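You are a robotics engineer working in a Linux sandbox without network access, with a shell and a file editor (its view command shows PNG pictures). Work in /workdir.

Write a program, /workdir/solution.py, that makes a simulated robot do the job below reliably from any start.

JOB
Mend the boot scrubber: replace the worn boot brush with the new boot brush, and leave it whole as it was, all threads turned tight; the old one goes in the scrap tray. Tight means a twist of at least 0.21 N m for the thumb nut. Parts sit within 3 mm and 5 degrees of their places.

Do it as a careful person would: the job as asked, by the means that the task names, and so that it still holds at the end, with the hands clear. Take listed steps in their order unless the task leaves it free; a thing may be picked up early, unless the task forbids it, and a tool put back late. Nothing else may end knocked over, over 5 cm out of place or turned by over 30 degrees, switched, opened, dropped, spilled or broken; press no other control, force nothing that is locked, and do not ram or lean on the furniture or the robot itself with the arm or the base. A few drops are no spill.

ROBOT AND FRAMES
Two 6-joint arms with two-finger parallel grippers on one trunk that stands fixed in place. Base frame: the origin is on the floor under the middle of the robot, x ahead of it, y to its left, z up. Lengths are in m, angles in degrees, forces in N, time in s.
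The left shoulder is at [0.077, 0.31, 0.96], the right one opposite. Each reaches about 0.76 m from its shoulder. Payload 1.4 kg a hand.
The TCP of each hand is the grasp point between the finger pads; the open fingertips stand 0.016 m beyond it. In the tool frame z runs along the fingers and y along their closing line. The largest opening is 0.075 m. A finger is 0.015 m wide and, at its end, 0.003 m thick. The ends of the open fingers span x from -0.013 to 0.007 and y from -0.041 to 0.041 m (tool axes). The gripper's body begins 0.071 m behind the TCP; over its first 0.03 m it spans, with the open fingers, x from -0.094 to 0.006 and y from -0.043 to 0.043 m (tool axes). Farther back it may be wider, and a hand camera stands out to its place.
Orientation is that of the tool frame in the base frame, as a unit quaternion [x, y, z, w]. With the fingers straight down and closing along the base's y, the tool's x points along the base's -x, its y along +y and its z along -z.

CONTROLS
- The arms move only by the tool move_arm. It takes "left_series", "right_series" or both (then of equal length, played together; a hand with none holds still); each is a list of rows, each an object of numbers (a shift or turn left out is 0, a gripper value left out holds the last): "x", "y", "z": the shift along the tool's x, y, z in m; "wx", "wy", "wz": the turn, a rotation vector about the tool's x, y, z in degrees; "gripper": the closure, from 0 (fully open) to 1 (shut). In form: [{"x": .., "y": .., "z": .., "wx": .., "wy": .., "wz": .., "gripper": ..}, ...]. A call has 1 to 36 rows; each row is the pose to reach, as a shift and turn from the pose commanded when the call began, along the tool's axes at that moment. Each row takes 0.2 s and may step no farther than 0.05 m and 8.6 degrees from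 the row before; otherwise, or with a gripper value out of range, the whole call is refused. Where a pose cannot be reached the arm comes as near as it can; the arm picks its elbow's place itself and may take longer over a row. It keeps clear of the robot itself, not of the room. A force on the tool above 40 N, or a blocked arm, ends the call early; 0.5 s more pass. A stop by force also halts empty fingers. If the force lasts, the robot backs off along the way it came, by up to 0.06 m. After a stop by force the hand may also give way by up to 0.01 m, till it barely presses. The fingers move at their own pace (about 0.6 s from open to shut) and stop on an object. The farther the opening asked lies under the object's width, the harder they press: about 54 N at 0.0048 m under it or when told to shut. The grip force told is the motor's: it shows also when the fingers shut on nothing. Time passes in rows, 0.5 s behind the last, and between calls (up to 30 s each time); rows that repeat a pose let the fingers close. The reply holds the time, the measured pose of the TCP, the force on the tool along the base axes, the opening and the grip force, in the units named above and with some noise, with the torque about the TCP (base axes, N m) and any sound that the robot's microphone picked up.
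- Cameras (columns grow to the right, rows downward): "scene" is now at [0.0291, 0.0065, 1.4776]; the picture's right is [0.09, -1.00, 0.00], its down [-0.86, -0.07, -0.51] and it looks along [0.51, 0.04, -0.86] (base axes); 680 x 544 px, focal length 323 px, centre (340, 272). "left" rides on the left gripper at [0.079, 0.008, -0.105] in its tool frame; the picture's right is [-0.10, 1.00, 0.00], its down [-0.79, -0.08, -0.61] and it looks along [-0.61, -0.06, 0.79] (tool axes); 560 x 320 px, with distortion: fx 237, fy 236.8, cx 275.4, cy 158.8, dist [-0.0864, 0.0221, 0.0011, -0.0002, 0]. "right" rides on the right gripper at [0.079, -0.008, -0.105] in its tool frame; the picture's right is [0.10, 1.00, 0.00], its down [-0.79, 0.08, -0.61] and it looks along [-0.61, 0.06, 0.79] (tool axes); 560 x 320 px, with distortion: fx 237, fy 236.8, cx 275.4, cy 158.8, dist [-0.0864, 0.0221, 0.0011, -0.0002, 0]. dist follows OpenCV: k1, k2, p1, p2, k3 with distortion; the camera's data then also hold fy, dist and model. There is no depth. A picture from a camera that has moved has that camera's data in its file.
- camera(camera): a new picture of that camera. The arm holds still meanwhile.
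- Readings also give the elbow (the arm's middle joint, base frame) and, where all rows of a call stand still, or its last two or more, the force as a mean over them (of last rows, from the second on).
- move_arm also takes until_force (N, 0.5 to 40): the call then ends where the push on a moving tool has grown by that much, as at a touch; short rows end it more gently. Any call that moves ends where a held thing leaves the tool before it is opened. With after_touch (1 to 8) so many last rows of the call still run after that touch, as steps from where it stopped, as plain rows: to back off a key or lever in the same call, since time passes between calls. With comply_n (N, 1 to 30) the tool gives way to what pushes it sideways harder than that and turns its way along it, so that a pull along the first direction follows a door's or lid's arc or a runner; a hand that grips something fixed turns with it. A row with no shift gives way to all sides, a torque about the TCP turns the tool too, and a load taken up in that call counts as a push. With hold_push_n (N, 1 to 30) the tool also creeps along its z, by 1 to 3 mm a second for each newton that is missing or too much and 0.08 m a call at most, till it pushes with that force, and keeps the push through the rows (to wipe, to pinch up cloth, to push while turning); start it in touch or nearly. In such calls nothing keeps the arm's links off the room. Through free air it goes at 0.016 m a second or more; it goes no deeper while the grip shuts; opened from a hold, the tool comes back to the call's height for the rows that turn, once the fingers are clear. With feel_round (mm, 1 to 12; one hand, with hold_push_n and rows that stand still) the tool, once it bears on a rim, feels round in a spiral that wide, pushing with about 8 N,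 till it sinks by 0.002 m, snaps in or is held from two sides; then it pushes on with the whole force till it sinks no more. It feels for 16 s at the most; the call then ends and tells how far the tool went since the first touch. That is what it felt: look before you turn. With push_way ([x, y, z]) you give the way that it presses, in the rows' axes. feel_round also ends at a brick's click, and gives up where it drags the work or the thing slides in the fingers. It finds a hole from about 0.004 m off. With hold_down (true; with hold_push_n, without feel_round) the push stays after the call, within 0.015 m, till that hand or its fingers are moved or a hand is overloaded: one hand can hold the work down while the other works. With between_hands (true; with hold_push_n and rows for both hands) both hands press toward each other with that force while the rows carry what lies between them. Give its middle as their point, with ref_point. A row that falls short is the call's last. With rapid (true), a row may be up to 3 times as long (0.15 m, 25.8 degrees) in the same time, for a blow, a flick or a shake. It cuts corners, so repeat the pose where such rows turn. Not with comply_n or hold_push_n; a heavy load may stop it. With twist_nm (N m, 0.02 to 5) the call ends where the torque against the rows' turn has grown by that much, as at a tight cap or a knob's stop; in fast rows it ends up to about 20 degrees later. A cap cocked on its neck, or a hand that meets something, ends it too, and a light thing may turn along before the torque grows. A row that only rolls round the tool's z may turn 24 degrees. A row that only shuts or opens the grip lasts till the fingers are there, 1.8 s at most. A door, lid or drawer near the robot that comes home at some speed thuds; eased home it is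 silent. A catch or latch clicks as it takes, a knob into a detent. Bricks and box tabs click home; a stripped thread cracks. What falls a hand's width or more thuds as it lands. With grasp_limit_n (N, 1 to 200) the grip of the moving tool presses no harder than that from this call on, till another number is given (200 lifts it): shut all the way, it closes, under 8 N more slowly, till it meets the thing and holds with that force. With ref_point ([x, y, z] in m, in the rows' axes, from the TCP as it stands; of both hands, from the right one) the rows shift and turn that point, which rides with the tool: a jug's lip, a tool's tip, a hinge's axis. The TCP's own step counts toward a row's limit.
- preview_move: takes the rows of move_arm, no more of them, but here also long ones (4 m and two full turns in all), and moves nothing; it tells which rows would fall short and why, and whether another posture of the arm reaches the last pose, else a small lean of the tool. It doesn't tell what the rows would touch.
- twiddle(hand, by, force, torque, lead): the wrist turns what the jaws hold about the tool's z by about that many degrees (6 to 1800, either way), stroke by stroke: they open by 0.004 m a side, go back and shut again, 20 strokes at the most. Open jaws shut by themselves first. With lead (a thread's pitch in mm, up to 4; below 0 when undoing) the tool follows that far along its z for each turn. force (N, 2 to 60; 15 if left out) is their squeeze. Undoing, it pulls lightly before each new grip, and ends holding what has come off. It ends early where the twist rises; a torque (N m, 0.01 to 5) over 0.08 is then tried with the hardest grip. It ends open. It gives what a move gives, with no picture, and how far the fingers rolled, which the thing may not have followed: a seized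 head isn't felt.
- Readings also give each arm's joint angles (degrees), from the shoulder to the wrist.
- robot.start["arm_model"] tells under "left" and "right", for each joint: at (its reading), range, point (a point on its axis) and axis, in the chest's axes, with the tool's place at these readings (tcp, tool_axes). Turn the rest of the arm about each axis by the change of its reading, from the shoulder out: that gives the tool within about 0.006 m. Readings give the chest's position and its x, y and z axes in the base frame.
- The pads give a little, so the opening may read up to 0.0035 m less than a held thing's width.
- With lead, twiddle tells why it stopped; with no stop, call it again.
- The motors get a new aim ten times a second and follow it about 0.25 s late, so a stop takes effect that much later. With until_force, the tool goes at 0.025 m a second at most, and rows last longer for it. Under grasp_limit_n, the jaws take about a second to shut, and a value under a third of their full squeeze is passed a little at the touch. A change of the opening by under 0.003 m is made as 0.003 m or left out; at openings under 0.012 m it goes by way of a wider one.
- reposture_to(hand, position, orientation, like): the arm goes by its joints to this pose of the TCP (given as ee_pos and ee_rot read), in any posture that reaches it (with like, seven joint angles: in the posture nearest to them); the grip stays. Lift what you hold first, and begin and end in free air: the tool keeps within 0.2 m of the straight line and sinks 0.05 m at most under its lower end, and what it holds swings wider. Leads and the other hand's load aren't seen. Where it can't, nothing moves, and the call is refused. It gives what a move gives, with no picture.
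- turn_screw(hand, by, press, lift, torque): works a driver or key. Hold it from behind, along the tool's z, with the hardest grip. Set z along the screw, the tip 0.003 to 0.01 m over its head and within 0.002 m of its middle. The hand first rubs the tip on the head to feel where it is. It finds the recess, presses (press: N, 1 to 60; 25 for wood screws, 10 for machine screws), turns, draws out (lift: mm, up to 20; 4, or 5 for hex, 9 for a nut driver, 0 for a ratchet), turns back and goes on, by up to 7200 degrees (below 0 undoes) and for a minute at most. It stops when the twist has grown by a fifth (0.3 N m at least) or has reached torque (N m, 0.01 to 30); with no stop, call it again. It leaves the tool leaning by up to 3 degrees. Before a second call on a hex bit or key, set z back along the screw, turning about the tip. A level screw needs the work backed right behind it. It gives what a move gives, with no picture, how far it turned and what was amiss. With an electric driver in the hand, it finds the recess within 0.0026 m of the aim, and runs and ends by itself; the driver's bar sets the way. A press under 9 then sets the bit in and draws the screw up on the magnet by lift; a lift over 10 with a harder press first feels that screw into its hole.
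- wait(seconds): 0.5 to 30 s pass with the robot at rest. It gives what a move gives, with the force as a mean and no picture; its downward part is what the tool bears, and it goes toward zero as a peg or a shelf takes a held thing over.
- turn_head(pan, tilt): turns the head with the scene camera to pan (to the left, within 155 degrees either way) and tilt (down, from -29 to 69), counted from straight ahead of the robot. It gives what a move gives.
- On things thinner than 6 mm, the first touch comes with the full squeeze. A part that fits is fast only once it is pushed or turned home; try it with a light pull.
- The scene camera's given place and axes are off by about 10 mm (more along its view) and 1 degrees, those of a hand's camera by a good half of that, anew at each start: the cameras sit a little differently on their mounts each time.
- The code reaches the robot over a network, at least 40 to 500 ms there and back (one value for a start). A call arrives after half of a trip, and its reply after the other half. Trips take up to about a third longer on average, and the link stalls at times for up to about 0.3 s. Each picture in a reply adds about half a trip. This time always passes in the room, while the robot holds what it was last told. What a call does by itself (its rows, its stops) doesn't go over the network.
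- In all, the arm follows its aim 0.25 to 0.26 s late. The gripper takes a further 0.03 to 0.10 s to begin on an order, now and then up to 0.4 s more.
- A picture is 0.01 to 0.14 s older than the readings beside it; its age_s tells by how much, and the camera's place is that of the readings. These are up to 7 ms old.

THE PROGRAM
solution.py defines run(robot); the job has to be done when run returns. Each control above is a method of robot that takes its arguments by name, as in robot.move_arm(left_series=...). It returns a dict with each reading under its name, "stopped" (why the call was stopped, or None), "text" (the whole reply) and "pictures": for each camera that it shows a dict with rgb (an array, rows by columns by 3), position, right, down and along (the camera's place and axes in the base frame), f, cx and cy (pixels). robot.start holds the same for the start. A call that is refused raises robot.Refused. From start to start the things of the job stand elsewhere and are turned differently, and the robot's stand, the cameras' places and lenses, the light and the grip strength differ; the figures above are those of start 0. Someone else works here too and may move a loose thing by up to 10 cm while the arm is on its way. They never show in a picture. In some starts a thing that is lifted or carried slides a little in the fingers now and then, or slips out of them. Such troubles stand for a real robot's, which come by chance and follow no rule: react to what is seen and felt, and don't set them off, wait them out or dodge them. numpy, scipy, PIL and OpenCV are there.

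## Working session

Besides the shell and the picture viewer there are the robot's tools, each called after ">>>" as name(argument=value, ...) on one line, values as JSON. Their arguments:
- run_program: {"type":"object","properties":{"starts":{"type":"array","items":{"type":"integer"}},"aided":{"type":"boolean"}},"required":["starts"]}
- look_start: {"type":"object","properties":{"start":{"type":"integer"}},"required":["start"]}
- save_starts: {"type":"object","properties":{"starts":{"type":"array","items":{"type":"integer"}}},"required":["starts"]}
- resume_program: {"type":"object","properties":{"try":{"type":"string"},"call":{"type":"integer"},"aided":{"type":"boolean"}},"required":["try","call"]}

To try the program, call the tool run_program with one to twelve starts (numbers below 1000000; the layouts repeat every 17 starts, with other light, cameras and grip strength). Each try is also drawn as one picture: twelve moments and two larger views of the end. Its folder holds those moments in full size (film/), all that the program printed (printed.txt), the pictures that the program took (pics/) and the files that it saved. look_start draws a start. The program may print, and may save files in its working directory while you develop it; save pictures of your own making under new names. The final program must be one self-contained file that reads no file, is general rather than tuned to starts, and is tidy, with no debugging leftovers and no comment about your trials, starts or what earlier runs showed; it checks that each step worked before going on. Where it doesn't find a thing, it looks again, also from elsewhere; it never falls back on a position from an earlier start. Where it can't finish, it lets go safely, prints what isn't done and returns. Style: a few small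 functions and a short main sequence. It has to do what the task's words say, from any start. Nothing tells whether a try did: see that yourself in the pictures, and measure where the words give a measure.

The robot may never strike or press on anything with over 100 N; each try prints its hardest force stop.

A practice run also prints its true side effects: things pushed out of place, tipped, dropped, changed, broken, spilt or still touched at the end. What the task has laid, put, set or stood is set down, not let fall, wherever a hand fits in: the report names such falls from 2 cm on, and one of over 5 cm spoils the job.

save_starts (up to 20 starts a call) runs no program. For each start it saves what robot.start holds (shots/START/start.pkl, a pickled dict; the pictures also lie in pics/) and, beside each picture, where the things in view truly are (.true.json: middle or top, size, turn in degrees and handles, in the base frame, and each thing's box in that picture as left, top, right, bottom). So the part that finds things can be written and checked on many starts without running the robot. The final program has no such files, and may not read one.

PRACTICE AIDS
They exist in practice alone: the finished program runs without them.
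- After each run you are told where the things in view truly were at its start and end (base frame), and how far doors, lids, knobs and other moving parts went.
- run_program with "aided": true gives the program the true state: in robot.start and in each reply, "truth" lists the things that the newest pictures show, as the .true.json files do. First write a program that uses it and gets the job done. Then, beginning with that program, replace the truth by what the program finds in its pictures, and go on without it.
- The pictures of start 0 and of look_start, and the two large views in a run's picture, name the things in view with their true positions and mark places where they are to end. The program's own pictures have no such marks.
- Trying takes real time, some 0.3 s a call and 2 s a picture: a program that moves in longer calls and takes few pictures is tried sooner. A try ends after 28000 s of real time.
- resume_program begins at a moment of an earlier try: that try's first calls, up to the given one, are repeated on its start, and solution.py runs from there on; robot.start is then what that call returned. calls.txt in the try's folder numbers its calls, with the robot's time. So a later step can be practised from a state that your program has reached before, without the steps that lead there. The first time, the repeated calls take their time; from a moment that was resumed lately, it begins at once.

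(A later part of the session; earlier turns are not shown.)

```bash
cd /workdir; cat src/a_geom.py src/b_shapes.py src/c_vision.py
```

```text
from copy import copy
from functools import cache
from itertools import product

import cv2
import numpy as np
from numpy.linalg import inv, norm
from scipy.optimize import least_squares
from scipy.spatial import ConvexHull
from scipy.spatial.transform import Rotation


class Failed(Exception):
    """A step did not work and cannot be made good."""


class Mishap(Failed):
    """A step did not work; it can be tried again after a new look."""


# ---------------------------------------------------------------- poses (4 x 4 matrices)

def shift(x=0.0, y=0.0, z=0.0):
    pose = np.eye(4)
    pose[:3, 3] = x, y, z
    return pose


def from_vector(v):
    """Pose from a shift and a rotation vector."""
    pose = shift(*v[:3])
    pose[:3, :3] = cv2.Rodrigues(np.array(v[3:], float))[0]
    return pose


def to_vector(pose):
    return np.r_[pose[:3, 3], Rotation.from_matrix(pose[:3, :3]).as_rotvec()]


def turn(x=0.0, y=0.0, z=0.0):
    return from_vector(np.radians([0, 0, 0, x, y, z]))


def from_axes(axes, position):
    pose = shift(*position)
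    pose[:3, :3] = Rotation.from_matrix(np.transpose(axes)).as_matrix()
    return pose


def apply(pose, points):
    return np.asarray(points) @ pose[:3, :3].T + pose[:3, 3]


def yaw_of(pose):
    return np.degrees(np.arctan2(pose[1, 0], pose[0, 0]))


def tilt_of(pose):
    return np.degrees(np.arccos(np.clip(pose[2, 2], -1, 1)))


def level(pose):
    return shift(*pose[:3, 3]) @ turn(z=yaw_of(pose))


def gap(a, b):
    """Distance (m) and angle (degrees) between two poses."""
    v = to_vector(inv(a) @ b)
    return norm(v[:3]), np.degrees(norm(v[3:]))


def between(a, b, t):
    return a @ from_vector(to_vector(inv(a) @ b) * t)


DOWN = turn(y=180)  # fingers down, hand camera on the robot's side


# ---------------------------------------------------------------- shapes of the things (mm)

COLOURS = dict(red=(160, 62, 56), wood=(210, 160, 98), brass=(160, 125, 30), steel=(150, 150, 143),
               black=(55, 54, 54), mud=(75, 62, 48), tan=(105, 82, 52), straw=(195, 165, 60), grey=(135, 137, 140),
               hand=(85, 85, 87), bench=(82, 90, 74), wall=(190, 190, 185))
OPPONENT = np.array([[1, -1, 0], [0, 1, -1], [0.1, 0.2, 0.1]])  # red-green, yellow-blue, brightness


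class Part:
    """A convex piece of one colour. Only a sharp one has an outline worth fitting."""

    def __init__(self, corners_mm, colour, sharp=True):
        self.corners = np.array(corners_mm, float) / 1000
        self.faces = np.unique(ConvexHull(self.corners).equations.round(7), axis=0)
        self.colour, self.sharp = OPPONENT @ COLOURS[colour], sharp

    def at(self, pose):
        moved = copy(self)
        moved.corners, moved.faces = apply(pose, self.corners), self.faces @ inv(pose)
        return moved


def skin(parts):
    """Points along the edges of the parts, some millimetres apart."""
    sides = [part.corners[corners[:2]] for part in parts for corners in ConvexHull(part.corners).simplices]
    return np.vstack([np.linspace(a, b, int(norm(a - b) / 0.006) + 2) for a, b in sides])


def box(xs, ys, zs, bevel=0.0):
    signs = np.array([[i, j, k] for i in (-1, 1) for j in (-1, 1) for k in (-1, 1)])
    middle, half = np.mean([xs, ys, zs], 1), np.ptp([xs, ys, zs], axis=1) / 2
    ways = np.vstack([np.eye(3), (1 - np.eye(3)) * 0.707]) if bevel else [np.zeros(3)]
    return np.vstack([middle + signs * (half - bevel + bevel * way) for way in ways])


def drum(rings, x=0.0):
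    a = np.linspace(0, 2 * np.pi, 32, endpoint=False)
    return np.vstack([np.c_[x + r * np.cos(a), r * np.sin(a), np.full(32, z)] for r, z in rings])


def hand_parts(opening, side):
    """The fingers and the gripper's body in the tool frame; the two hands mirror each other."""
    waist = [(7.4, 5.9, -12.8), (7.4, 0.3, -12.8), (-27.5, 0.3, -12.8), (-27.5, 3.9, -12.8)]
    tip = waist + [(x, y, 11.7) for x in (7.4, -1) for y in (-0.1, 1.9)] + [(-5.3, -0.1, 15.2)]
    pieces = [(box((-4, 5.9), (-20, 34.8), (-76, -64.2)) - [0, opening * 500, 0]) * [1, -side, 1]]
    for way, shoulder, (x, y, z) in ((side, (7.4, 22.2, -52.4), (4.5, 24.1, -70.1)),
                                     (-side, (7.4, 23.4, -55.5), (7.4, 23.8, -63.2))):
        root = waist + [shoulder, (x, y, z), (x, 5, z), (-58.3, 2.7, -47.1), (-80, 5, z), (-80, y, z)]
        pieces += [(np.array(piece) + [0, opening * 500, 0]) * [1, way, 1] for piece in (tip, root)]
    return [Part(piece, "hand") for piece in pieces] + [Part(box((-90, 1), (-42, 42), (-100, -68)), "hand", False)]


@cache
def hand_skin(opening, side):
    return skin(hand_parts(opening, side) + [Part(box((60, 100), (-28, 28), (-125, -90)), "hand")])  # with the camera


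def base_parts():
    parts = [Part(box((-160, 160), (-100, 100), (4, 18.3), 1.5), "red"),
             Part(box((-100, 100), (-31, 31), (18, 23.5)), "red", False)]
    for s in (-1, 1):
        parts += [Part(box((-70, 70), (84.4 * s, 98.2 * s), (18, 77.9), 2), "wood"),
                  Part(box((-62, 62), (60 * s, 85 * s), (38, 76)), "black", False),
                  Part(drum([(11, 18), (11, 36.5)], 125 * s), "red"),
                  Part(drum([(4, 36), (4, 55.5), (2.5, 57)], 125 * s), "steel")]
    return parts


def frame_parts():
    end = np.array([(x, s * y, z) for x, y in ((74.5, 30), (137, 30), (145, 22)) for s in (-1, 1) for z in (0, 3)])
    pieces = end, box((-75, 75), (23, 30), (0, 3)), box((74.5, 77.5), (-29, 29), (3, 21.5))
    return [Part(piece * [s, s, 1], "steel") for piece in pieces for s in (-1, 1)]


def nut_parts():
    return [Part(drum([(15.5, 6.7), (15.5, 16.6), (15.1, 17)]), "brass")]


def brush_parts(worn):
    return [Part(box((-95, 95), (-26, 26), (0, 18.3), 2), "tan" if worn else "wood"),
            Part(box((-69, 69), (-20, 20), (18, 39 if worn else 43.3)), "mud" if worn else "straw", not worn)]


def tray_parts():
    return ([Part(box((-65, 65), (-120, 120), (0, 4)), "grey")]
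            + [Part(box((62 * s, 65 * s), (-120, 120), (0, 30)), "grey") for s in (-1, 1)]
            + [Part(box((-65, 65), (117 * s, 120 * s), (0, 30)), "grey") for s in (-1, 1)])


# ---------------------------------------------------------------- fitting shapes to pictures

CELL = 0.003  # the grain of maps of the bench


class View:
    """A picture with its lens and the camera's pose."""

    def __init__(self, picture):
        self.rgb, self.hand = picture["rgb"], []
        self.pose = from_axes([picture[k] for k in ("right", "down", "along")], picture["position"])
        self.focal = np.array([picture["f"], picture.get("fy", picture["f"])])
        self.centre = np.array([picture["cx"], picture["cy"]])
        self.lens = np.array(picture.get("dist", np.zeros(5)), float)
        self.colour = cv2.GaussianBlur((self.rgb @ OPPONENT.T).astype(np.float32), (0, 0), 0.6)

    def pixels(self, points):
        x, y = np.moveaxis(points[..., :2] / np.maximum(points[..., 2:], 1e-3), -1, 0)
        k1, k2, p1, p2, k3 = self.lens
        r = np.minimum(x * x + y * y, 4)
        g = 1 + r * (k1 + r * (k2 + r * k3))
        return np.stack([x * g + 2 * p1 * x * y + p2 * (r + 2 * x * x),
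                         y * g + 2 * p2 * x * y + p1 * (r + 2 * y * y)], -1) * self.focal + self.centre

    def shows(self, points, margin=4):
        uv = self.pixels(points)
        return ((uv > margin) & (uv < np.array(self.rgb.shape[1::-1]) - margin - 1)).all(-1) & (points[..., 2] > 0.02)

    def sample(self, uv):
        return cv2.remap(self.colour, uv.astype(np.float32), None, cv2.INTER_LINEAR, borderMode=cv2.BORDER_REPLICATE)

    def from_above(self, middle, cells):
        """The picture as a map of the plane through middle, so many cells to each side; and what it covers."""
        x, y = np.mgrid[-cells:cells + 1, -cells:cells + 1][::-1] * CELL
        points = apply(inv(self.pose) @ middle, np.stack([x, y, 0 * x], -1))
        return self.sample(self.pixels(points)), self.shows(points)


def depth_to(part, rays):
    """How far each ray from the origin goes before it enters the part (infinite if it misses)."""
    slope = rays @ part.faces[:, :3].T
    reach = -part.faces[:, 3] / np.where(slope == 0, 1e-12, slope)
    enter, leave = np.where(slope < 0, reach, -np.inf).max(1), np.where(slope >= 0, reach, np.inf).min(1)
    return np.where((enter < leave) & (leave > 0), enter, np.inf)


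def outline(part, step):
    """Points on the part's outline as seen from the origin, step radians apart, with outward normals."""
    points, towards = part.corners, -part.faces[np.argmax(part.faces[:, 3]), :3]
    if not part.sharp or (points @ towards).min() <= 0:
        return np.zeros((0, 6))
    flat = points @ np.linalg.svd([towards])[2][1:].T / (points @ towards)[:, None]
    start = points[cv2.convexHull((flat * 1000).astype(np.float32), returnPoints=False)[:, 0]]
    end = np.roll(start, -1, axis=0)
    normals = np.cross(start, end)
    length = norm(normals, axis=1) / norm(start, axis=1) / norm(end, axis=1)
    ends = np.cumsum(length)
    at = np.arange(step / 2, ends[-1], step)
    k = np.searchsorted(ends, at)
    t = ((ends[k] - at) / length[k])[:, None]
    normals = normals[k] / norm(normals[k], axis=1, keepdims=True)
    return np.c_[start[k] * t + end[k] * (1 - t), -normals * np.sign(normals @ points.mean(0))[:, None]]


def visible_edges(view, parts, others, ground):
    """Outline points that nothing hides, their normals in the picture and the colour step expected there."""
    pixel, scene = 1 / view.focal[0], parts + others
    rims = [outline(part, 3 * pixel) for part in parts]
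    owner, rims = np.repeat(np.arange(len(parts)), [len(r) for r in rims]), np.vstack(rims)
    seen = view.shows(rims[:, :3])
    points, outward, owner = rims[seen, :3], rims[seen, 3:], owner[seen]
    rays = points / norm(points, axis=1, keepdims=True)
    inside, outside = (np.array([depth_to(part, rays + s * 1.5 * pixel * outward) for part in scene]) for s in (-1, 1))
    colours = np.array([part.colour for part in scene])
    behind = np.where(np.isfinite(outside.min(0))[:, None], colours[outside.argmin(0)], OPPONENT @ COLOURS[ground])
    step = colours[owner] - behind
    keep = ((inside.argmin(0) == owner) & np.isfinite(inside.min(0))
            & (outside.min(0) > norm(points, axis=1) - 0.004) & (norm(step, axis=1) > 20))
    uv = view.pixels(points)
    normal = (view.pixels(points + 1e-4 * np.cross(outward, rays)) - uv)[:, ::-1] * [1, -1]
    normal *= np.sign(((view.pixels(points + 1e-4 * outward) - uv) * normal).sum(1, keepdims=True))
    return points[keep], normal[keep] / norm(normal[keep], axis=1, keepdims=True), step[keep]


def match_edges(view, uv, normal, step, reach):
    """Search along each normal for the expected colour step: where it is, and how clear."""
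    along = np.arange(-reach - 1, reach + 1.01, 0.5)
    lines = uv[:, None] + along[:, None] * normal[:, None]
    colour = np.mean([view.sample(lines + side * normal[:, None, ::-1] * [1, -1]) for side in (-1.5, 0, 1.5)], 0)
    change = (colour[:, :-4] - colour[:, 4:]) / norm(step, axis=1)[:, None, None]
    like = (change * step[:, None]).sum(2) / norm(step, axis=1)[:, None]
    unlike = np.sqrt(np.maximum((change ** 2).sum(2) - like ** 2, 0))
    left, middle, right, along = like[:, :-2], like[:, 1:-1], like[:, 2:], along[3:-3]
    score = np.minimum(like - unlike / 2, 0.35)[:, 1:-1] * (1 - 0.4 * (along / reach) ** 2)
    score = np.where((middle >= left) & (middle > right), score, -1)
    best = np.arange(len(uv)), score.argmax(1)
    fine = (left - right)[best] / np.minimum((left + right - 2 * middle)[best], -1e-6) / 4
    return uv + (along[best[1]] + np.clip(fine, -0.5, 0.5))[:, None] * normal, np.clip((score[best] - 0.06) / 0.15, 0, 1)


def fit_outline(view, parts, guess, spread, others=(), reach=12, ground="bench"):
    """Pose of the parts in the camera's frame, near guess, and the share of their outline that was found.

    spread is the doubt about guess, in mm and degrees along the parts' own axes."""
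    prior = np.diag(np.r_[np.array(spread[:3]) / 1000, np.radians(spread[3:])] ** -2.0)
    pose, nudges = guess, [from_vector(e) for e in np.eye(6) * 1e-5]
    for reach in np.r_[np.geomspace(reach, 3, 3 + int(reach / 5)), 3]:
        points, normal, step = visible_edges(view, [part.at(pose) for part in parts], list(others), ground)
        if len(points) < 10:
            return guess, 0.0
        found, clear = match_edges(view, view.pixels(points), normal, step, reach)
        local = apply(inv(pose), points)

        def misses(at):
            return ((view.pixels(apply(at, local)) - found) * normal).sum(1)

        for scale in np.maximum(0.6, reach / np.array([2, 4, 6, 8])):
            miss = misses(pose)
            slope = np.array([misses(pose @ nudge) - miss for nudge in nudges]) * 1e5
            weighted = slope * clear / (scale ** 2 + miss ** 2) / 4
            pull = weighted @ miss + prior @ to_vector(inv(guess) @ pose)
            pose = pose @ from_vector(-np.linalg.solve(weighted @ slope.T + prior, pull))
    DEBUG("fit", view, view.pixels(apply(pose, local)), (clear > 0.2) & (abs(misses(pose)) < 1.2))
    return pose, np.mean((clear > 0.2) & (abs(misses(pose)) < 1.2))


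def plan_of(parts):
    """A map of the parts with a rim of bare bench."""
    half = (abs(np.vstack([part.corners for part in parts])[:, :2]).max(0) / CELL).astype(int) + 4
    plan = np.full((*(2 * half[::-1] + 1), 3), OPPONENT @ COLOURS["bench"], np.float32)
    for part in sorted(parts, key=lambda part: part.corners[:, 2].max()):
        rim = cv2.convexHull(np.int32(np.round(part.corners[:, :2] / CELL + half)))
        cv2.fillConvexPoly(plan, rim, part.colour.tolist())
    return cv2.GaussianBlur(plan, (0, 0), 1)


def likely_places(view, parts, middle, radius, count=6):
    """Level poses within radius of middle where the picture is most like the parts, the best first."""
    plan, height = plan_of(parts), np.mean([part.corners[:, 2].max() for part in parts])
    contrast, found = np.sum((plan - plan.mean((0, 1))) ** 2), []
    for yaw in range(0, 180 if plan.shape[0] != plan.shape[1] else 1, 6):
        seen = view.from_above(middle @ turn(z=yaw) @ shift(z=height), int(radius / CELL) + max(plan.shape) // 2)[0]
        likeness, strength = (cv2.matchTemplate(seen, plan, way) for way in (cv2.TM_CCOEFF_NORMED, cv2.TM_CCOEFF))
        score = likeness * np.clip(strength / contrast / 0.25, 0, 1)
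        for cell in np.argwhere((score == cv2.dilate(score, np.ones((9, 9)))) & (score > 0.2)):
            x, y = (cell - np.array(score.shape) // 2)[::-1] * CELL
            if np.hypot(x, y) < radius:
                found.append((score[tuple(cell)], middle @ turn(z=yaw) @ shift(x, y)))
    places = []
    for score, pose in sorted(found, key=lambda f: -f[0]):
        if len(places) < count and all(gap(pose, other)[0] > 0.025 for _, other in places):
            places.append((score, pose))
    return places


def bare_bench(view, middle, cells):
    """A map of how far each spot of the plain green bench top is from anything else."""
    seen, covered = view.from_above(middle, cells)
    rgb = seen @ inv(OPPONENT).T / np.percentile(view.rgb, 88, axis=(0, 1))
    tone = cv2.GaussianBlur(np.log(np.maximum(rgb, 0.01)), (0, 0), 1.5)
    green = covered & (tone @ [-0.5, 1, -0.5] > 0.06)
    rough = cv2.morphologyEx(tone.mean(2), cv2.MORPH_GRADIENT, np.ones((3, 3))) > 0.13
    bare = green & ~rough & (abs(tone - np.median(tone[green], 0)).max(2) < 0.4)
    return cv2.distanceTransform(cv2.medianBlur(np.uint8(bare), 5), cv2.DIST_L2, 5) * CELL
```

```bash
cd /workdir; cat src/d_arm.py src/e_world.py
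```

```text
# ---------------------------------------------------------------- the arms

JOINTS = [0, 1, 3, 4, 5, 6]  # the third of the seven readings is a blank
STICKING = np.radians([0.27, 0.7, 0.5, 0.4, 0.38, 0.35])  # how far a moving joint trails its command
FULL_OPENING, ROW_TIME = 0.075, 0.2


class Arm:
    """One arm. Poses are true tool poses: the joint readings corrected by what its camera has shown."""

    def __init__(self, robot, name):
        self.robot, self.name, self.side = robot, name, 1 if name == "left" else -1
        model, chest = robot.start["arm_model"][name], np.array(robot.start["chest position"])
        self.zero, self.limits = np.radians(model["at"])[JOINTS], np.radians(model["range"])[JOINTS]
        self.points, self.axes = np.array(model["point"])[JOINTS] + chest, np.array(model["axis"])[JOINTS]
        self.axes /= norm(self.axes, axis=1, keepdims=True)
        self.tool = from_axes(model["tool_axes"], model["tcp"] + chest)
        self.offsets = np.zeros(6)
        self.read(robot.start)
        self.aim, self.closure, self.load, self.grasp = self.joints, 0.0, None, None
        self.drag, self.sag, self.learning = np.zeros(6), np.zeros(6), 1.0
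        self.mount = inv(self.forward(self.joints)[0]) @ View(robot.start["pictures"][name]).pose

    def forward(self, joints):
        """Tool pose and Jacobian."""
        pose, axes, points = np.eye(4), [], []
        for axis, point, angle in zip(self.axes, self.points, joints - self.zero):
            axes.append(pose[:3, :3] @ axis)
            points.append(apply(pose, point))
            pose = pose @ from_vector(np.r_[point, axis * angle]) @ shift(*-point)
        pose = pose @ self.tool
        return pose, np.c_[np.cross(axes, pose[:3, 3] - points), axes].T

    def inverse(self, goal, joints):
        """Joint angles for a tool pose, limits aside, or None if the arm is too short."""
        for _ in range(25):
            pose, jacobian = self.forward(joints)
            miss = np.r_[goal[:3, 3] - pose[:3, 3], cv2.Rodrigues(goal[:3, :3] @ pose[:3, :3].T)[0][:, 0]]
            if abs(miss).max() < 1e-5:
                return joints
            step = np.linalg.solve(jacobian.T @ jacobian + 1e-6 * np.eye(6), jacobian.T @ miss)
            joints = joints + step * min(1, 0.5 / abs(step).max())
        return None

    def bearing(self, pose):
        return np.degrees(np.arctan2(*(pose[:2, 3] - self.points[0, :2])[::-1]))

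    def roll(self, pose):
        """How far a tool pose is turned from the arm's own direction."""
        return (yaw_of(pose @ DOWN) - self.bearing(pose) + 180) % 360 - 180

    def solve(self, goal):
        """The joint readings at which the tool is truly at goal, or None."""
        azimuth, roll = np.radians([self.bearing(goal), self.roll(goal)])
        joints = self.inverse(goal, np.array([azimuth * self.axes[0, 2], 0.6, 1.2, 1.1, np.pi / 2, roll * self.side]))
        return None if joints is None else joints - self.offsets

    def slack(self, *goals):
        """Degrees left to the nearest joint limit over these poses; negative if one is out of reach."""
        worst = np.inf
        for goal in goals:
            joints = self.solve(goal)
            if joints is None:
                return -90.0
            worst = min(worst, np.degrees(np.minimum(joints - self.limits[:, 0], self.limits[:, 1] - joints).min()))
        return worst

    def read(self, reply):
        self.reply, self.opening = reply, reply[self.name + "_gripper_width"]
        self.force, self.twist = np.array(reply[self.name + "_ft_force"]), reply[self.name + "_ft_torque"][2]
        told = from_axes(Rotation.from_quat(reply[self.name + "_ee_rot"]).as_matrix().T, reply[self.name + "_ee_pos"])
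        rough = np.radians(reply[self.name + "_joint angles"])[JOINTS]
        fine = self.inverse(told, rough)
        self.joints = rough if fine is None else rough + np.clip(fine - rough, -0.005, 0.005)

    @property
    def pose(self):
        return self.forward(self.joints + self.offsets)[0]

    def send(self, aims, closures, **options):
        """Play joint commands as the rows of one call."""
        start, rows = inv(self.forward(self.aim)[0]), []
        for aim, closure in zip(aims, closures):
            v = to_vector(start @ self.forward(aim)[0])
            rows.append(dict(zip(("x", "y", "z", "wx", "wy", "wz", "gripper"),
                                 np.r_[v[:3], np.degrees(v[3:]), closure].tolist())))
        self.read(self.robot.move_arm(**{self.name + "_series": rows}, **options))
        self.aim, self.closure = aims[-1], closures[-1]
        whole = not self.reply["stopped"] and "out of reach" not in self.reply["text"]
        if not whole or "hold_push_n" in options:
            self.aim, self.drag, self.sag, self.learning = self.joints, np.zeros(6), np.zeros(6), 1.0
        DEBUG("move", self, options, len(rows))
        return whole

    def play(self, path, closures=None, touching=False, **options):
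        """Follow joint postures, aiming past each by what friction and load hold back. True if nothing stopped it."""
        rows, at = [(self.aim, self.closure)], self.joints
        longest, widest = (0.05, 25) if options.get("rapid") else (0.048, 8.4)
        for joints, closure in zip(path, closures or [self.closure] * len(path)):
            last, moves = rows[-1][0], abs(joints - at) > 0.001
            self.drag, at = np.where(moves, np.sign(joints - at) * STICKING, self.drag), np.where(moves, joints, at)
            aim = np.where(moves, at + self.drag + self.sag, last)
            aim = np.clip(aim, self.limits[:, 0] + 0.006, self.limits[:, 1] - 0.006)
            distance, angle = gap(self.forward(last)[0], self.forward(aim)[0])
            count = int(max(distance / longest, angle / widest) * 1.03) + 1
            rows += [(last + (aim - last) * (k + 1) / count, closure) for k in range(count)]
        whole = all(self.send(*zip(*rows[k:k + 36]), **options) for k in range(1, len(rows), 36))
        if whole and not touching:
            self.sag = self.sag + self.learning * (self.aim - self.drag - self.sag - self.joints)
            self.learning = 0.6
        return whole

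    def postures(self, poses):
        path = [self.solve(pose) for pose in poses]
        if any(joints is None for joints in path):
            raise Mishap("a place is out of reach")
        return path

    def travel(self, *goals):
        """Go by the joints through these poses."""
        path = [self.joints]
        for joints in self.postures(goals):
            poses = [self.forward(path[-1] + (joints - path[-1]) * t)[0] for t in np.linspace(0, 1, 5)]
            count = int(max(max(d / 0.035, a / 14) for d, a in map(gap, poses, poses[1:])) * 4) + 1
            path += list(np.linspace(path[-1], joints, count + 1)[1:])
        return self.play(path[1:], rapid=True)

    def line(self, *goals, speed=0.08, **options):
        """Move the tool in straight lines through these poses."""
        poses = [self.pose]
        for goal in goals:
            start, (distance, angle) = poses[-1], gap(poses[-1], goal)
            count = int(max(distance / speed / ROW_TIME, angle / 6)) + 1
            poses += [between(start, goal, (k + 1) / count) for k in range(count)]
        return self.play(self.postures(poses[1:]), **options)

    def settle(self, goal, within=0.001):
        """Creep up on goal till the readings say that the tool is there."""
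        for _ in range(6):
            distance, angle = gap(self.pose, goal)
            if distance < within and angle < 0.7:
                return
            self.line(goal)

    def relax(self):
        """Stop pressing on whatever the tool touches."""
        self.drag = np.zeros(6)
        self.send([self.joints + self.sag], [self.closure])

    def grip(self, opening):
        """Open the fingers so far, or shut them hard; returns the opening reached."""
        self.send([self.aim], [1 - opening / FULL_OPENING])
        self.learning = 1.0
        return self.opening

    def snap(self):
        view = View(self.robot.camera(camera=self.name)["pictures"][self.name])
        view.pose = self.pose @ self.mount
        if self.load:
            self.load.pose = self.pose @ inv(self.grasp)
        view.hand = [part.at(inv(self.mount)) for part in hand_parts(self.opening, self.side)]
        return view


# ---------------------------------------------------------------- what is known of the bench

BENCH = 0.78
WORK_AREA = shift(0.42, 0.1, BENCH) @ turn(z=180)
PLATE_TOP, BRUSH_SEAT, FRAME_SEAT, NUT_SEAT = 0.0183, 0.019, 0.037, 0.040
STUD_SPAN, PITCH, THREAD_LENGTH = 0.125, 0.00125, 0.0075
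# doubt about a pose, in mm and degrees along and about the thing's own axes
ROUGHLY, CLOSELY, IN_HAND = (15, 15, 8, 2, 2, 5), (4, 4, 3, 1, 1, 1.5), (4, 0.7, 2, 1, 4, 0.7)


class Thing:
    """Something on the bench; its origin is the middle of its foot.

    It is gripped across its width, at the height hold and at one of the offsets along it."""

    def __init__(self, name, parts, width=0.0, hold=0.0, offsets=(0,), turns=(0, 180)):
        self.name, self.parts, self.skin = name, parts, skin(parts)
        self.width, self.hold, self.offsets, self.turns = width, hold, offsets, turns
        self.opening = min(width + 0.018, FULL_OPENING)
        self.pose, self.host = shift(x=-5), None


class Place:
    """Where a thing is to go: on a host, or on the bench. It goes in by depth; a snug place is felt for."""

    def __init__(self, host, offset, depth=0.0, snug=False):
        self.host, self.offset, self.depth, self.snug = host, offset, depth, snug

    @property
    def pose(self):
        return self.host.pose @ self.offset if self.host else self.offset

    def turned(self, angle):
        return Place(self.host, self.offset @ turn(z=angle), self.depth, self.snug)


class World:
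    def __init__(self, robot):
        self.robot, self.head_error = robot, np.eye(4)
        self.arms = Arm(robot, "left"), Arm(robot, "right")
        self.base, self.tray = Thing("scrubber", base_parts()), Thing("scrap tray", tray_parts())
        self.frame = Thing("scraper frame", frame_parts(), 0.06, 0.003)
        self.worn, self.new = (Thing(age + " brush", brush_parts(age == "worn"), 0.052, 0.0155, np.arange(-3, 4) * 0.02)
                               for age in ("worn", "new"))
        self.nuts = [Thing(side + " nut", nut_parts(), 0.031, 0.0115, turns=range(0, 360, 20))
                     for side in ("left", "right")]
        self.things = [self.base, self.tray, self.frame, self.worn, self.new] + self.nuts
        self.seats = {self.frame: shift(z=FRAME_SEAT), self.worn: shift(z=BRUSH_SEAT),
                      self.nuts[0]: shift(-STUD_SPAN, 0, NUT_SEAT), self.nuts[1]: shift(STUD_SPAN, 0, NUT_SEAT)}
        for thing, seat in self.seats.items():
            thing.pose, thing.host = self.base.pose @ seat, self.base

    def group(self, thing):
        return [other for other in self.things if other is thing or other.host is thing]

    def move(self, thing, pose):
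        """Note a new pose of a thing; what rests on it goes along."""
        change = pose @ inv(thing.pose)
        for other in self.group(thing):
            other.pose = change @ other.pose

    def shape(self, things, origin):
        return [part.at(inv(origin) @ thing.pose) for thing in things for part in thing.parts]

    def besides(self, thing):
        return [other for other in self.things if other not in self.group(thing)]

    def room(self, points, thing):
        """How far the points are from all other things; negative inside one."""
        return min((points @ part.faces[:, :3].T + part.faces[:, 3]).max(1).min()
                   for part in self.shape(self.besides(thing), np.eye(4)))

    def match(self, view, thing, guess, spread, reach):
        seen, share = fit_outline(view, self.shape(self.group(thing), thing.pose), inv(view.pose) @ guess, spread,
                                  self.shape(self.besides(thing), view.pose) + view.hand, reach)
        DEBUG("look", thing.name, round(share, 2), to_vector(inv(guess) @ view.pose @ seen) * ([1000] * 3 + [57.3] * 3))
        return view.pose @ seen, share

    def fit(self, view, thing, spread, reach):
        """Correct a thing's pose from a picture. False if it isn't seen there."""
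        pose, share = self.match(view, thing, thing.pose, spread, reach)
        if share > 0.45:
            self.move(thing, pose)
        return share > 0.45

    def search(self, view, thing, middle, radius):
        """Look for a thing all round middle, on the bench or on other things. False if it isn't seen."""
        parts, found = self.shape(self.group(thing), thing.pose), []
        twins = [other for other in self.besides(thing) if other.width == thing.width != 0]
        for height in (0, PLATE_TOP, NUT_SEAT, 0.06) if thing.width else (0,):
            plane = shift(*middle[:2, 3], BENCH + height) @ turn(z=yaw_of(middle))
            for likeness, guess in likely_places(view, parts, plane, radius):
                room = self.room(apply(guess, thing.skin), thing)
                if -0.008 < room < (0.012 if height else 9) and all(gap(guess, t.pose)[0] > 0.025 for t in twins):
                    pose, share = self.match(view, thing, guess, ROUGHLY, 10)
                    if share > 0.45 and likeness + share > 1:
                        found.append((likeness + share, pose))
                    DEBUG("cand", height, round(likeness, 2), round(share, 2), pose[:3, 3] * 1000)
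        if found:
            self.move(thing, max(found, key=lambda f: f[0])[1])
        return bool(found)
```

```bash
cd /workdir; cat src/g_calibrate.py src/h_carry.py
```

```text
# ---------------------------------------------------------------- looking about

PAD = shift(-0.0025, 0, 0.008)  # the spot on the finger pads that takes hold
CRUISE = BENCH + 0.125  # an empty hand travels at this height


def hand_at(place, yaw=0.0, lean=0.0):
    """Tool pose with the pads at a place: turned to yaw, then leaning about the closing line, camera side down."""
    return shift(*place[:3, 3]) @ turn(z=yaw) @ turn(y=-lean) @ DOWN @ inv(PAD)


def at_height(pose, z):
    return shift(z=z - pose[2, 3]) @ pose


def aloft(arm, pose, z=CRUISE):
    """The tool pose at that height, tipped outward as far as the arm's reach asks for."""
    pose = at_height(pose, z)
    pivot = shift(*pose[:3, 3]) @ turn(z=arm.bearing(pose))
    return max((pivot @ turn(y=-tip) @ inv(pivot) @ pose for tip in range(0, 50, 5)), key=lambda p: min(arm.slack(p), 4))


def rise(arm, z=CRUISE):
    if arm.pose[2, 3] < z - 0.01:
        arm.line(*[aloft(arm, arm.pose, step) for step in np.linspace(arm.pose[2, 3], z, 5)[1:]], speed=0.15)


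def go_home(arm, y=0.32):
    goal = hand_at(shift(0.26, y * arm.side, 1.02))
    if gap(arm.pose, goal)[0] > 0.04:
        rise(arm)
        arm.travel(goal)


def take_turn(world, arm):
    """Get the other arm out of this one's way, and this one up from the bench."""
    for other in world.arms:
        if other is not arm and other.pose[1, 3] * other.side < 0.4:
            go_home(other)
    rise(arm)


def hover(arm, place, z, roll, lean):
    arm.travel(aloft(arm, hand_at(place, arm.bearing(place) + roll, lean), z))


def head_view(world, pan=12):
    for arm in world.arms:
        go_home(arm, 0.55 if arm.side > 0 else 0.38)
    world.robot.turn_head(pan=pan, tilt=56)
    view = View(world.robot.camera(camera="scene")["pictures"]["scene"])
    view.pose = world.head_error @ view.pose
    return view


def find(world, thing):
    """Search for a thing with the nearer hand's camera and the head's, from one side after another."""
    known = thing.pose[0, 3] > 0
    middle = thing.pose if known else WORK_AREA
    arm = world.arms[int(middle[1, 3] < 0)]
    for roll, pan in ((0, 12), (50, -10), (-50, 35)):
        if known or roll:
            take_turn(world, arm)
            hover(arm, middle, CRUISE + 0.06, roll, 10)
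            if world.search(arm.snap(), thing, middle, 0.2):
                return
        if world.search(head_view(world, pan), thing, WORK_AREA, 0.55):
            return
    raise Failed(f"the {thing.name} is nowhere to be seen")


def look(world, arm, thing, spread, reach):
    """Correct the poses of a thing's host and of the thing by the hand's camera."""
    view = arm.snap()
    if thing.host and world.fit(view, thing.host, spread, reach):
        spread, reach = CLOSELY, 8
    return world.fit(view, thing, spread, reach)


def free_places(world, thing):
    """Places on the bare bench for a thing, roomy and near ones first."""
    cells, found = 200, []
    room = bare_bench(head_view(world), WORK_AREA, cells)
    spots = np.argwhere(room[::3, ::3] > 0.04)[:, ::-1] * 3
    for angle in range(0, 180, 15):
        footprint = np.unique(np.int32(apply(turn(z=angle), thing.skin)[:, :2] / CELL), axis=0)
        x, y = np.clip(spots[:, None] + footprint, 0, 2 * cells).T
        margins, offsets = room[y, x].min(0), (spots - cells) * CELL
        costs = norm(offsets - (inv(WORK_AREA) @ thing.pose)[:2, 3], axis=1) - 8 * np.minimum(margins, 0.05)
        while (margins > 0.015).any():
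            best = np.argmin(np.where(margins > 0.015, costs, np.inf))
            found.append((costs[best], Place(None, WORK_AREA @ shift(*offsets[best]) @ turn(z=angle))))
            margins[norm(offsets - offsets[best], axis=1) < 0.06] = 0
    return [place for _, place in sorted(found, key=lambda f: f[0])]


# ---------------------------------------------------------------- getting to know the arms

def find_camera_mount(arm):
    """Where the hand camera truly sits, from how it sees its own fingers in front of the wall."""
    rise(arm, 1.0)
    go_home(arm)
    for lean in (80, 95, 65):
        arm.travel(hand_at(shift(0.40, 0.3 * arm.side, 1.15), 0, lean))
        view = arm.snap()
        fits = [fit_outline(view, hand_parts(arm.opening, arm.side), shift(x, y) @ inv(arm.mount),
                            (8, 8, 8, 0.5, 0.5, 0.5), reach=24, ground="wall")
                for x, y in product((-0.009, 0, 0.009), repeat=2)]
        seen, share = max(fits, key=lambda fit: fit[1])
        seen, share = fit_outline(view, hand_parts(arm.opening, arm.side), seen, (5, 5, 5, 0.3, 0.3, 0.3), ground="wall")
        DEBUG("mount", share, to_vector(inv(arm.mount) @ inv(seen)) * 1000)
        if share > 0.75:
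            arm.mount = inv(seen)
            return
    raise Failed(f"the {arm.name} hand's camera does not show its fingers")


def find_joint_offsets(world, arm):
    """What the joint readings are off by, from how the scrubber looks from several postures."""
    base, sightings = world.base, []
    first = at_height(level(base.pose), BENCH)
    go_home(arm)
    take_turn(world, arm)
    for u, v, z, lean, roll in ((.08, -.06, .16, 15, 0), (.16, -.02, .14, 15, -50), (.04, -.02, .14, 5, 45),
                                (.10, -.03, .14, 35, 25), (.125, 0, .11, 10, -25)):
        hover(arm, first @ shift(-u * arm.side, v), BENCH + z, roll * arm.side, lean)
        view = arm.snap()
        tries = [world.match(view, base, base.pose @ shift(x, y), (20, 20, 20, 6, 6, 6), 24)
                 for x, y in product((0,) if sightings else (-0.03, 0, 0.03), repeat=2)]
        pose, share = max(tries, key=lambda t: t[1])
        if share < 0.6:
            continue
        sightings.append((arm.joints, inv(arm.pose) @ pose))

        def misses(x):
            gaps = [to_vector(inv(arm.forward(joints + x[:6])[0] @ seen) @ first @ from_vector(x[6:]))
                    for joints, seen in sightings]
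            return np.r_[np.ravel(gaps / np.repeat([.001, .004], 3)), x[:6] / .03, x[6:] / [.015, .015, .002, .001, .001, .03]]

        best = least_squares(misses, np.zeros(12), loss="soft_l1")
        arm.offsets = best.x[:6]
        world.move(base, first @ from_vector(best.x[6:]))
        DEBUG("cal", np.degrees(arm.offsets), best.x[6:] * 1000, np.abs(best.fun[:-12]).max())
    if len(sightings) < 3:
        raise Failed(f"the {arm.name} hand's camera does not find the scrubber")


def get_ready(world):
    for arm in world.arms:
        find_camera_mount(arm)
    find(world, world.base)
    seen = world.base.pose
    for arm in world.arms:
        find_joint_offsets(world, arm)
    world.head_error = world.base.pose @ inv(seen)
    find(world, world.tray)
    find(world, world.new)


# ---------------------------------------------------------------- picking up and putting down

def holds(arm, thing):
    return abs(arm.opening - thing.width) < 0.004


def carry(arm, *goals, **options):
    """Move the hand with its load in straight lines."""
    if not arm.line(*goals, **options) or not holds(arm, arm.load):
        raise Mishap(f"the {arm.load.name} slipped or met something")


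def way_between(world, thing, start, end):
    """Poses that lift a thing over the scrubber and take it across, turning it mostly on the open side."""
    height = 0.066 if thing in world.nuts and gap(start, end)[0] < 0.1 else 0.088
    outward = gap(end, world.base.pose)[0] > gap(start, world.base.pose)[0]
    turned = [between(start, end, t * t if outward else t * (2 - t)) for t in np.linspace(0, 1, 7)]
    return [shift(*(xy - pose[:2, 3])) @ at_height(pose, BENCH + height)
            for xy, pose in zip(np.linspace(start[:2, 3], end[:2, 3], 7), turned)]


def fits_hand(world, arm, thing, pose, margin):
    """Whether the arm reaches this tool pose and has room there to open its fingers."""
    return arm.slack(pose) > margin and world.room(apply(pose, hand_skin(thing.opening, arm.side)), thing) > 0.002


def route(world, arm, thing, starts, grasp, place, margin):
    """The easiest of the start poses and turn of the place between which the arm can carry a thing; or None."""
    def effort(start, end):
        return gap(start, end.pose)[1] + abs(arm.roll(start @ grasp)) + abs(arm.roll(end.pose @ grasp))

    ends = [end for end in map(place.turned, thing.turns) if starts and fits_hand(world, arm, thing, end.pose @ grasp, margin)]
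    for start, end in sorted(product(starts, ends), key=lambda pair: effort(*pair)):
        swing = np.radians(gap(start, end.pose)[1]) * thing.skin.max()
        if swing < 0.3 and arm.slack(*[pose @ grasp for pose in way_between(world, thing, start, end.pose)]) > margin:
            return start, end
    return None


def plan(world, thing, place):
    """An arm, a grasp (the tool's pose in the thing's frame) and the thing's pose to go with it; or None."""
    def effort(arm, lean, offset, margin):
        return abs(lean - 3) + 400 * abs(offset) - 1.5 * margin - 50 * arm.side * (thing.pose[1, 3] + place.pose[1, 3])

    ways = product(world.arms, range(-25, 41, 5), thing.offsets, (4, 12))
    for arm, lean, offset, margin in sorted(ways, key=lambda way: effort(*way)):
        grasp = hand_at(shift(offset, 0, thing.hold), 0, lean)
        starts = [thing.pose @ turn(z=angle) for angle in thing.turns]
        starts = [start for start in starts if fits_hand(world, arm, thing, start @ grasp, margin)]
        found = route(world, arm, thing, starts, grasp, place, margin)
        if found:
            DEBUG("plan", thing.name, arm.name, lean, offset, arm.roll(found[0] @ grasp), arm.roll(found[1].pose @ grasp))
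            return arm, grasp, found[0]
    return None


def take(arm, thing):
    """Note that the shut fingers hold the thing."""
    if not holds(arm, thing):
        raise Mishap(f"the fingers missed the {thing.name}")
    arm.load, arm.grasp, thing.host = thing, inv(thing.pose) @ arm.pose, None


def pick(world, thing, place):
    """Grip a thing in a way that lets it be put in its place; returns the arm."""
    way = plan(world, thing, place)
    if not way:
        raise Failed(f"neither arm can bring the {thing.name} to its place")
    arm, grasp, thing.pose = way
    take_turn(world, arm)
    arm.grip(thing.opening)
    arm.travel(aloft(arm, thing.pose @ grasp))
    if not look(world, arm, thing, ROUGHLY, 24):
        raise Mishap(f"the {thing.name} is not where it was")
    arm.line(shift(z=0.035) @ thing.pose @ grasp)
    if not look(world, arm, thing, CLOSELY, 12):
        raise Mishap(f"the {thing.name} is not where it was")
    arm.settle(shift(z=0.014) @ thing.pose @ grasp, 0.0015)
    arm.line(thing.pose @ grasp, speed=0.03, touching=True)
    arm.grip(0)
    take(arm, thing)
    return arm


def circle(arm, goal, radius):
    """Press toward goal while going round it, rocking a little about the upright."""
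    angles = np.linspace(0, 4 * np.pi, 17)
    sizes = radius * np.minimum(1, 1.7 * np.sin(angles / 4))
    carry(arm, *[shift(*(goal[:3, 3] + [r * np.cos(a), r * np.sin(a), 0])) @ turn(z=300 * r * np.sin(1.5 * a))
                 @ shift(*-goal[:3, 3]) @ goal for a, r in zip(angles, sizes)], touching=True)


def lower(arm, goal, radii=()):
    """Press lightly down to goal, circling ever wider where the load is held up. True if it got there."""
    radii = list(radii)
    while True:
        left = arm.pose[2, 3] - goal[2, 3]
        below = shift(z=max(left - 0.007, -0.004)) @ goal
        carry(arm, below, speed=0.02, touching=True)
        DEBUG("lower", round(left * 1000, 1), (arm.pose[:3, 3] - goal[:3, 3]) * 1000)
        if arm.pose[2, 3] - goal[2, 3] < 0.0035:
            return True
        if arm.pose[2, 3] - goal[2, 3] > left - 0.003:
            if not radii:
                return False
            circle(arm, shift(z=-0.006) @ at_height(goal, arm.pose[2, 3]), radii.pop(0))


def line_up(world, arm, place, height):
    """Hold the load so high over its place, by a picture that shows both."""
    arm.settle(shift(z=height) @ place.pose @ arm.grasp, 0.0015)
    view = arm.snap()
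    if place.host:
        world.fit(view, place.host, CLOSELY, 8)
    if world.fit(view, arm.load, IN_HAND, 10):
        arm.grasp = inv(arm.load.pose) @ arm.pose


def carry_over(world, arm, place):
    """Lift the load and carry it over its place; returns that place, turned to suit the arm."""
    thing, start = arm.load, arm.pose @ inv(arm.grasp)
    carry(arm, way_between(world, thing, start, place.pose)[0] @ arm.grasp, speed=0.04)
    if world.fit(arm.snap(), thing, IN_HAND, 14):
        arm.grasp = inv(thing.pose) @ arm.pose
    for _ in range(3):
        start = arm.pose @ inv(arm.grasp)
        found = route(world, arm, thing, [start], arm.grasp, place, 0)
        if not found:
            raise Mishap(f"the {thing.name} is held awkwardly")
        place = found[1]
        carry(arm, *[pose @ arm.grasp for pose in way_between(world, thing, start, place.pose)], speed=0.16)
        view, before = arm.snap(), place.pose
        if place.host and not world.fit(view, place.host, ROUGHLY, 20):
            if not world.search(view, place.host, place.host.pose, 0.13):
                find(world, place.host)
        elif gap(before, place.pose)[0] < 0.02:
            return place
    raise Mishap(f"the place of the {thing.name} is not to be seen")


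def release(arm):
    arm.relax()
    arm.grip(arm.load.opening)
    arm.load = None
    rise(arm)


def put(world, arm, place):
    """Set the load down in its place and see that it lies there."""
    thing, place = arm.load, carry_over(world, arm, place)
    for _ in range(4):
        for height in (0.016, 0.005) if place.snug else (0.012,):
            line_up(world, arm, place, place.depth + height)
        goal = place.pose @ arm.grasp
        arm.settle(shift(z=place.depth + 0.004) @ goal, 0.0008 if place.snug else 0.003)
        DEBUG("aligned", (arm.pose[:3, 3] - goal[:3, 3]) * 1000)
        if lower(arm, goal, (0.003, 0.004, 0.005) if place.snug else ()) or not place.snug:
            break
        carry(arm, shift(z=place.depth + 0.012) @ goal, speed=0.04)
    else:
        raise Mishap(f"the {thing.name} does not go into its place")
    if place.snug:
        circle(arm, shift(z=-0.006) @ at_height(goal, arm.pose[2, 3]), 0.003)
    release(arm)
    thing.pose, thing.host = place.pose, place.host
    seen = look(world, arm, thing, CLOSELY if place.snug else ROUGHLY, 12)
    astray = norm(apply(thing.pose, thing.skin) - apply(place.pose, thing.skin), axis=1).max()
    DEBUG("put", thing.name, seen, round(astray * 1000, 1))
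    if not seen or astray > (0.005 if place.snug else 0.025):
        raise Mishap(f"the {thing.name} does not lie in its place")


def let_go(arm):
    """Set down what the hand may hold, right where it is, and rise."""
    if arm.load:
        try:
            lower(arm, at_height(arm.pose, BENCH))
        except Mishap:
            pass
        arm.load.pose = arm.pose @ inv(arm.grasp)
        release(arm)
    elif arm.closure > 0.9:
        arm.grip(FULL_OPENING)
    rise(arm)


def bring(world, thing, place):
    """Move a thing to a place; after any mishap, find it and begin again."""
    for _ in range(8):
        try:
            arm = next((arm for arm in world.arms if arm.load is thing), None) or pick(world, thing, place)
            return put(world, arm, place)
        except Mishap as mishap:
            print(f"Trying again: {mishap}.")
            DEBUG("MISHAP", mishap)
            for arm in world.arms:
                let_go(arm)
            thing.host = None
            find(world, thing)
    raise Failed(f"the {thing.name} is not in its place")


def set_aside(world, thing):
    place = next((place for place in free_places(world, thing) if plan(world, thing, place)), None)
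    if not place:
        raise Failed(f"there is no room for the {thing.name}")
    DEBUG("aside", place.pose[:3, 3], yaw_of(place.pose))
    bring(world, thing, place)
```

```bash
cd /workdir; cat src/i_nuts.py src/z_main.py; ls runs; ls runs/017_start37 runs/017_start37/pics | head -80
```

```text
# ---------------------------------------------------------------- the thumb nuts

TIGHT = 0.65  # N m as read; the joints' friction makes up to 0.25 of it
THREAD_ANGLE = 360 * THREAD_LENGTH / PITCH


def on_nut(nut, yaw, lean, lift=0.0):
    return hand_at(nut.pose @ shift(z=nut.hold + lift), yaw, lean)


def plan_strokes(world, nut):
    """The arm and lean that give a wide stroke about the nut, and that stroke's yaws, anticlockwise."""
    ways = []
    for arm, lean in product(world.arms, range(0, 31, 5)):
        run = []
        for yaw in arm.bearing(nut.pose) + np.linspace(-100, 100, 13):
            run = run + [yaw] if arm.slack(on_nut(nut, yaw, lean), on_nut(nut, yaw, lean, 0.04)) > 3 else []
            if len(run) > 3:
                ways.append((2.5 * len(run) - lean + 100 * arm.side * nut.pose[1, 3], arm, lean, run))
    if not ways:
        raise Failed(f"the {nut.name} is out of reach")
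    return max(ways, key=lambda way: way[0])[1:]


def strokes(world, nut, way):
    """Grip the nut time and again at the start of a stroke (way 1 undoes); yields the arm and the stroke's poses."""
    arm, lean, yaws = plan_strokes(world, nut)
    DEBUG("strokes", arm.name, lean, yaws[0] - arm.bearing(nut.pose), yaws[-1] - arm.bearing(nut.pose))
    yaws, seat = yaws[::way], world.seats[nut]
    take_turn(world, arm)
    arm.grip(nut.opening)
    arm.travel(aloft(arm, on_nut(nut, yaws[0], lean)))
    for spread, reach, lift in ((ROUGHLY, 24, 0.03), (CLOSELY, 10, 0.014)):
        if not world.fit(arm.snap(), world.base, spread, reach):
            raise Mishap("the scrubber is not where it was")
        arm.line(on_nut(nut, yaws[0], lean, lift))
    for count in range(int(2 * THREAD_ANGLE / np.ptp(yaws))):
        arm.settle(on_nut(nut, yaws[0], lean), 0.002)
        arm.grip(0)
        if not holds(arm, nut):
            raise Mishap(f"the fingers missed the {nut.name}")
        done = min((count + 1) * np.ptp(yaws) / THREAD_ANGLE, 1)
        nut.pose = world.base.pose @ seat @ shift(z=THREAD_LENGTH * (done if way > 0 else 1 - done))
        yield arm, [on_nut(nut, yaw, lean, 0.004 * way) for yaw in yaws], done
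        arm.grip(nut.opening)
        arm.play(arm.postures([on_nut(nut, yaw, lean) for yaw in yaws[::-1]]), rapid=True)
    raise Mishap(f"the {nut.name} turns without end")


def unscrew(world, nut):
    """Turn the nut till it follows a light pull; the hand keeps hold of it."""
    for arm, poses, done in strokes(world, nut, 1):
        gripped = arm.pose
        arm.play(arm.postures(poses[1:]), touching=True, rapid=True)
        if done > 0.8:
            arm.line(at_height(poses[-1], gripped[2, 3] + 0.011), touching=True)
            DEBUG("pull", (arm.pose[2, 3] - gripped[2, 3]) * 1000)
            if arm.pose[2, 3] > gripped[2, 3] + 0.007:
                nut.pose = shift(*nut.pose[:2, 3], nut.pose[2, 3] + arm.pose[2, 3] - gripped[2, 3]) @ turn(z=yaw_of(arm.pose @ DOWN))
                return take(arm, nut)
            arm.line(poses[-1], touching=True)


def wind_up(arm, poses):
    """Turn on in small steps along the stroke for as long as the nut resists; True once it is tight."""
    steps = [between(a, b, t) for a, b in zip(poses, poses[1:]) for t in (0.25, 0.5, 0.75, 1)]
    ahead = [pose for pose in steps if arm.roll(pose) < arm.roll(arm.pose) - 2]
    for pose in ahead[:14]:
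        if arm.twist > TIGHT:
            break
        arm.play(arm.postures([pose]), touching=True)
    return arm.twist > TIGHT


def tighten(world, nut):
    """Run the nut down, slowly toward the end, and turn it tight."""
    for arm, poses, done in strokes(world, nut, -1):
        if done > 0.8:
            whole = arm.line(*poses[1:], touching=True, twist_nm=0.35)
        else:
            whole = arm.play(arm.postures(poses[1:]), touching=True, rapid=True, twist_nm=0.35)
        if (not whole or arm.twist > 0.4) and wind_up(arm, poses):
            DEBUG("tight", done, arm.twist)
            arm.relax()
            arm.grip(nut.opening)
            rise(arm)
            if done < 0.7:
                raise Failed(f"the {nut.name} binds before it is down")
            return


# ---------------------------------------------------------------- the job

def take_off(world, nut):
    unscrew(world, nut)
    bring(world, nut, Place(world.base, shift(world.seats[nut][0, 3], -0.068, PLATE_TOP)))


def screw_on(world, nut):
    bring(world, nut, Place(world.base, world.seats[nut] @ shift(z=THREAD_LENGTH), 0.0095, snug=True))
    tighten(world, nut)


def job(world):
    base, frame, (left_nut, right_nut) = world.base, world.frame, world.nuts
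    return [("find the parts", get_ready),
            ("take off the left nut", take_off, left_nut),
            ("take off the right nut", take_off, right_nut),
            ("take off the scraper frame", set_aside, frame),
            ("put the worn brush in the scrap tray", bring, world.worn, Place(world.tray, shift(z=0.004) @ turn(z=90), 0.026)),
            ("fit the new brush", bring, world.new, Place(base, shift(z=BRUSH_SEAT), 0.006, snug=True)),
            ("put the scraper frame back", bring, frame, Place(base, shift(z=FRAME_SEAT), 0.026, snug=True)),
            ("screw the left nut tight", screw_on, left_nut),
            ("screw the right nut tight", screw_on, right_nut)]
002_start0
003_start10
004_start10
004_start14
004_start3
004_start7
005_start10
006_start10
006_start3
006_start7
007_start10
008_start10
009_start10
010_start10
011_start10
012_start1
012_start10
012_start13
012_start14
012_start15
012_start8
013_start8
014_start10
015_start17
015_start18
015_start19
015_start20
015_start21
015_start22
015_start23
015_start24
015_start25
016_start26
016_start27
016_start28
016_start29
016_start30
016_start31
016_start32
016_start33
017_start34
017_start37
017_start44
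runs/017_start37:
calls.txt
dbg.txt
film
film.png
fits
pics
printed.txt
solution.py
start.pkl
state_0.pkl
state_1.pkl
state_2.pkl
state_3.pkl

runs/017_start37/pics:
000_left.json
000_left.png
000_right.json
000_right.png
000_scene.json
000_scene.png
003_left.json
003_left.png
007_right.json
007_right.png
012_scene.json
012_scene.png
017_left.json
017_left.png
020_left.json
020_left.png
022_left.json
022_left.png
024_left.json
024_left.png
027_left.json
027_left.png
032_right.json
032_right.png
034_right.json
034_right.png
037_right.json
037_right.png
039_right.json
039_right.png
041_right.json
041_right.png
048_scene.json
048_scene.png
050_scene.json
050_scene.png
055_left.json
055_left.png
058_left.json
058_left.png
121_left.json
121_left.png
123_left.json
123_left.png
128_left.json
128_left.png
134_left.json
134_left.png
139_right.json
139_right.png
141_right.json
141_right.png
202_right.json
202_right.png
205_right.json
205_right.png
208_right.json
208_right.png
214_right.json
214_right.png
218_scene.json
218_scene.png
222_left.json
222_left.png
```

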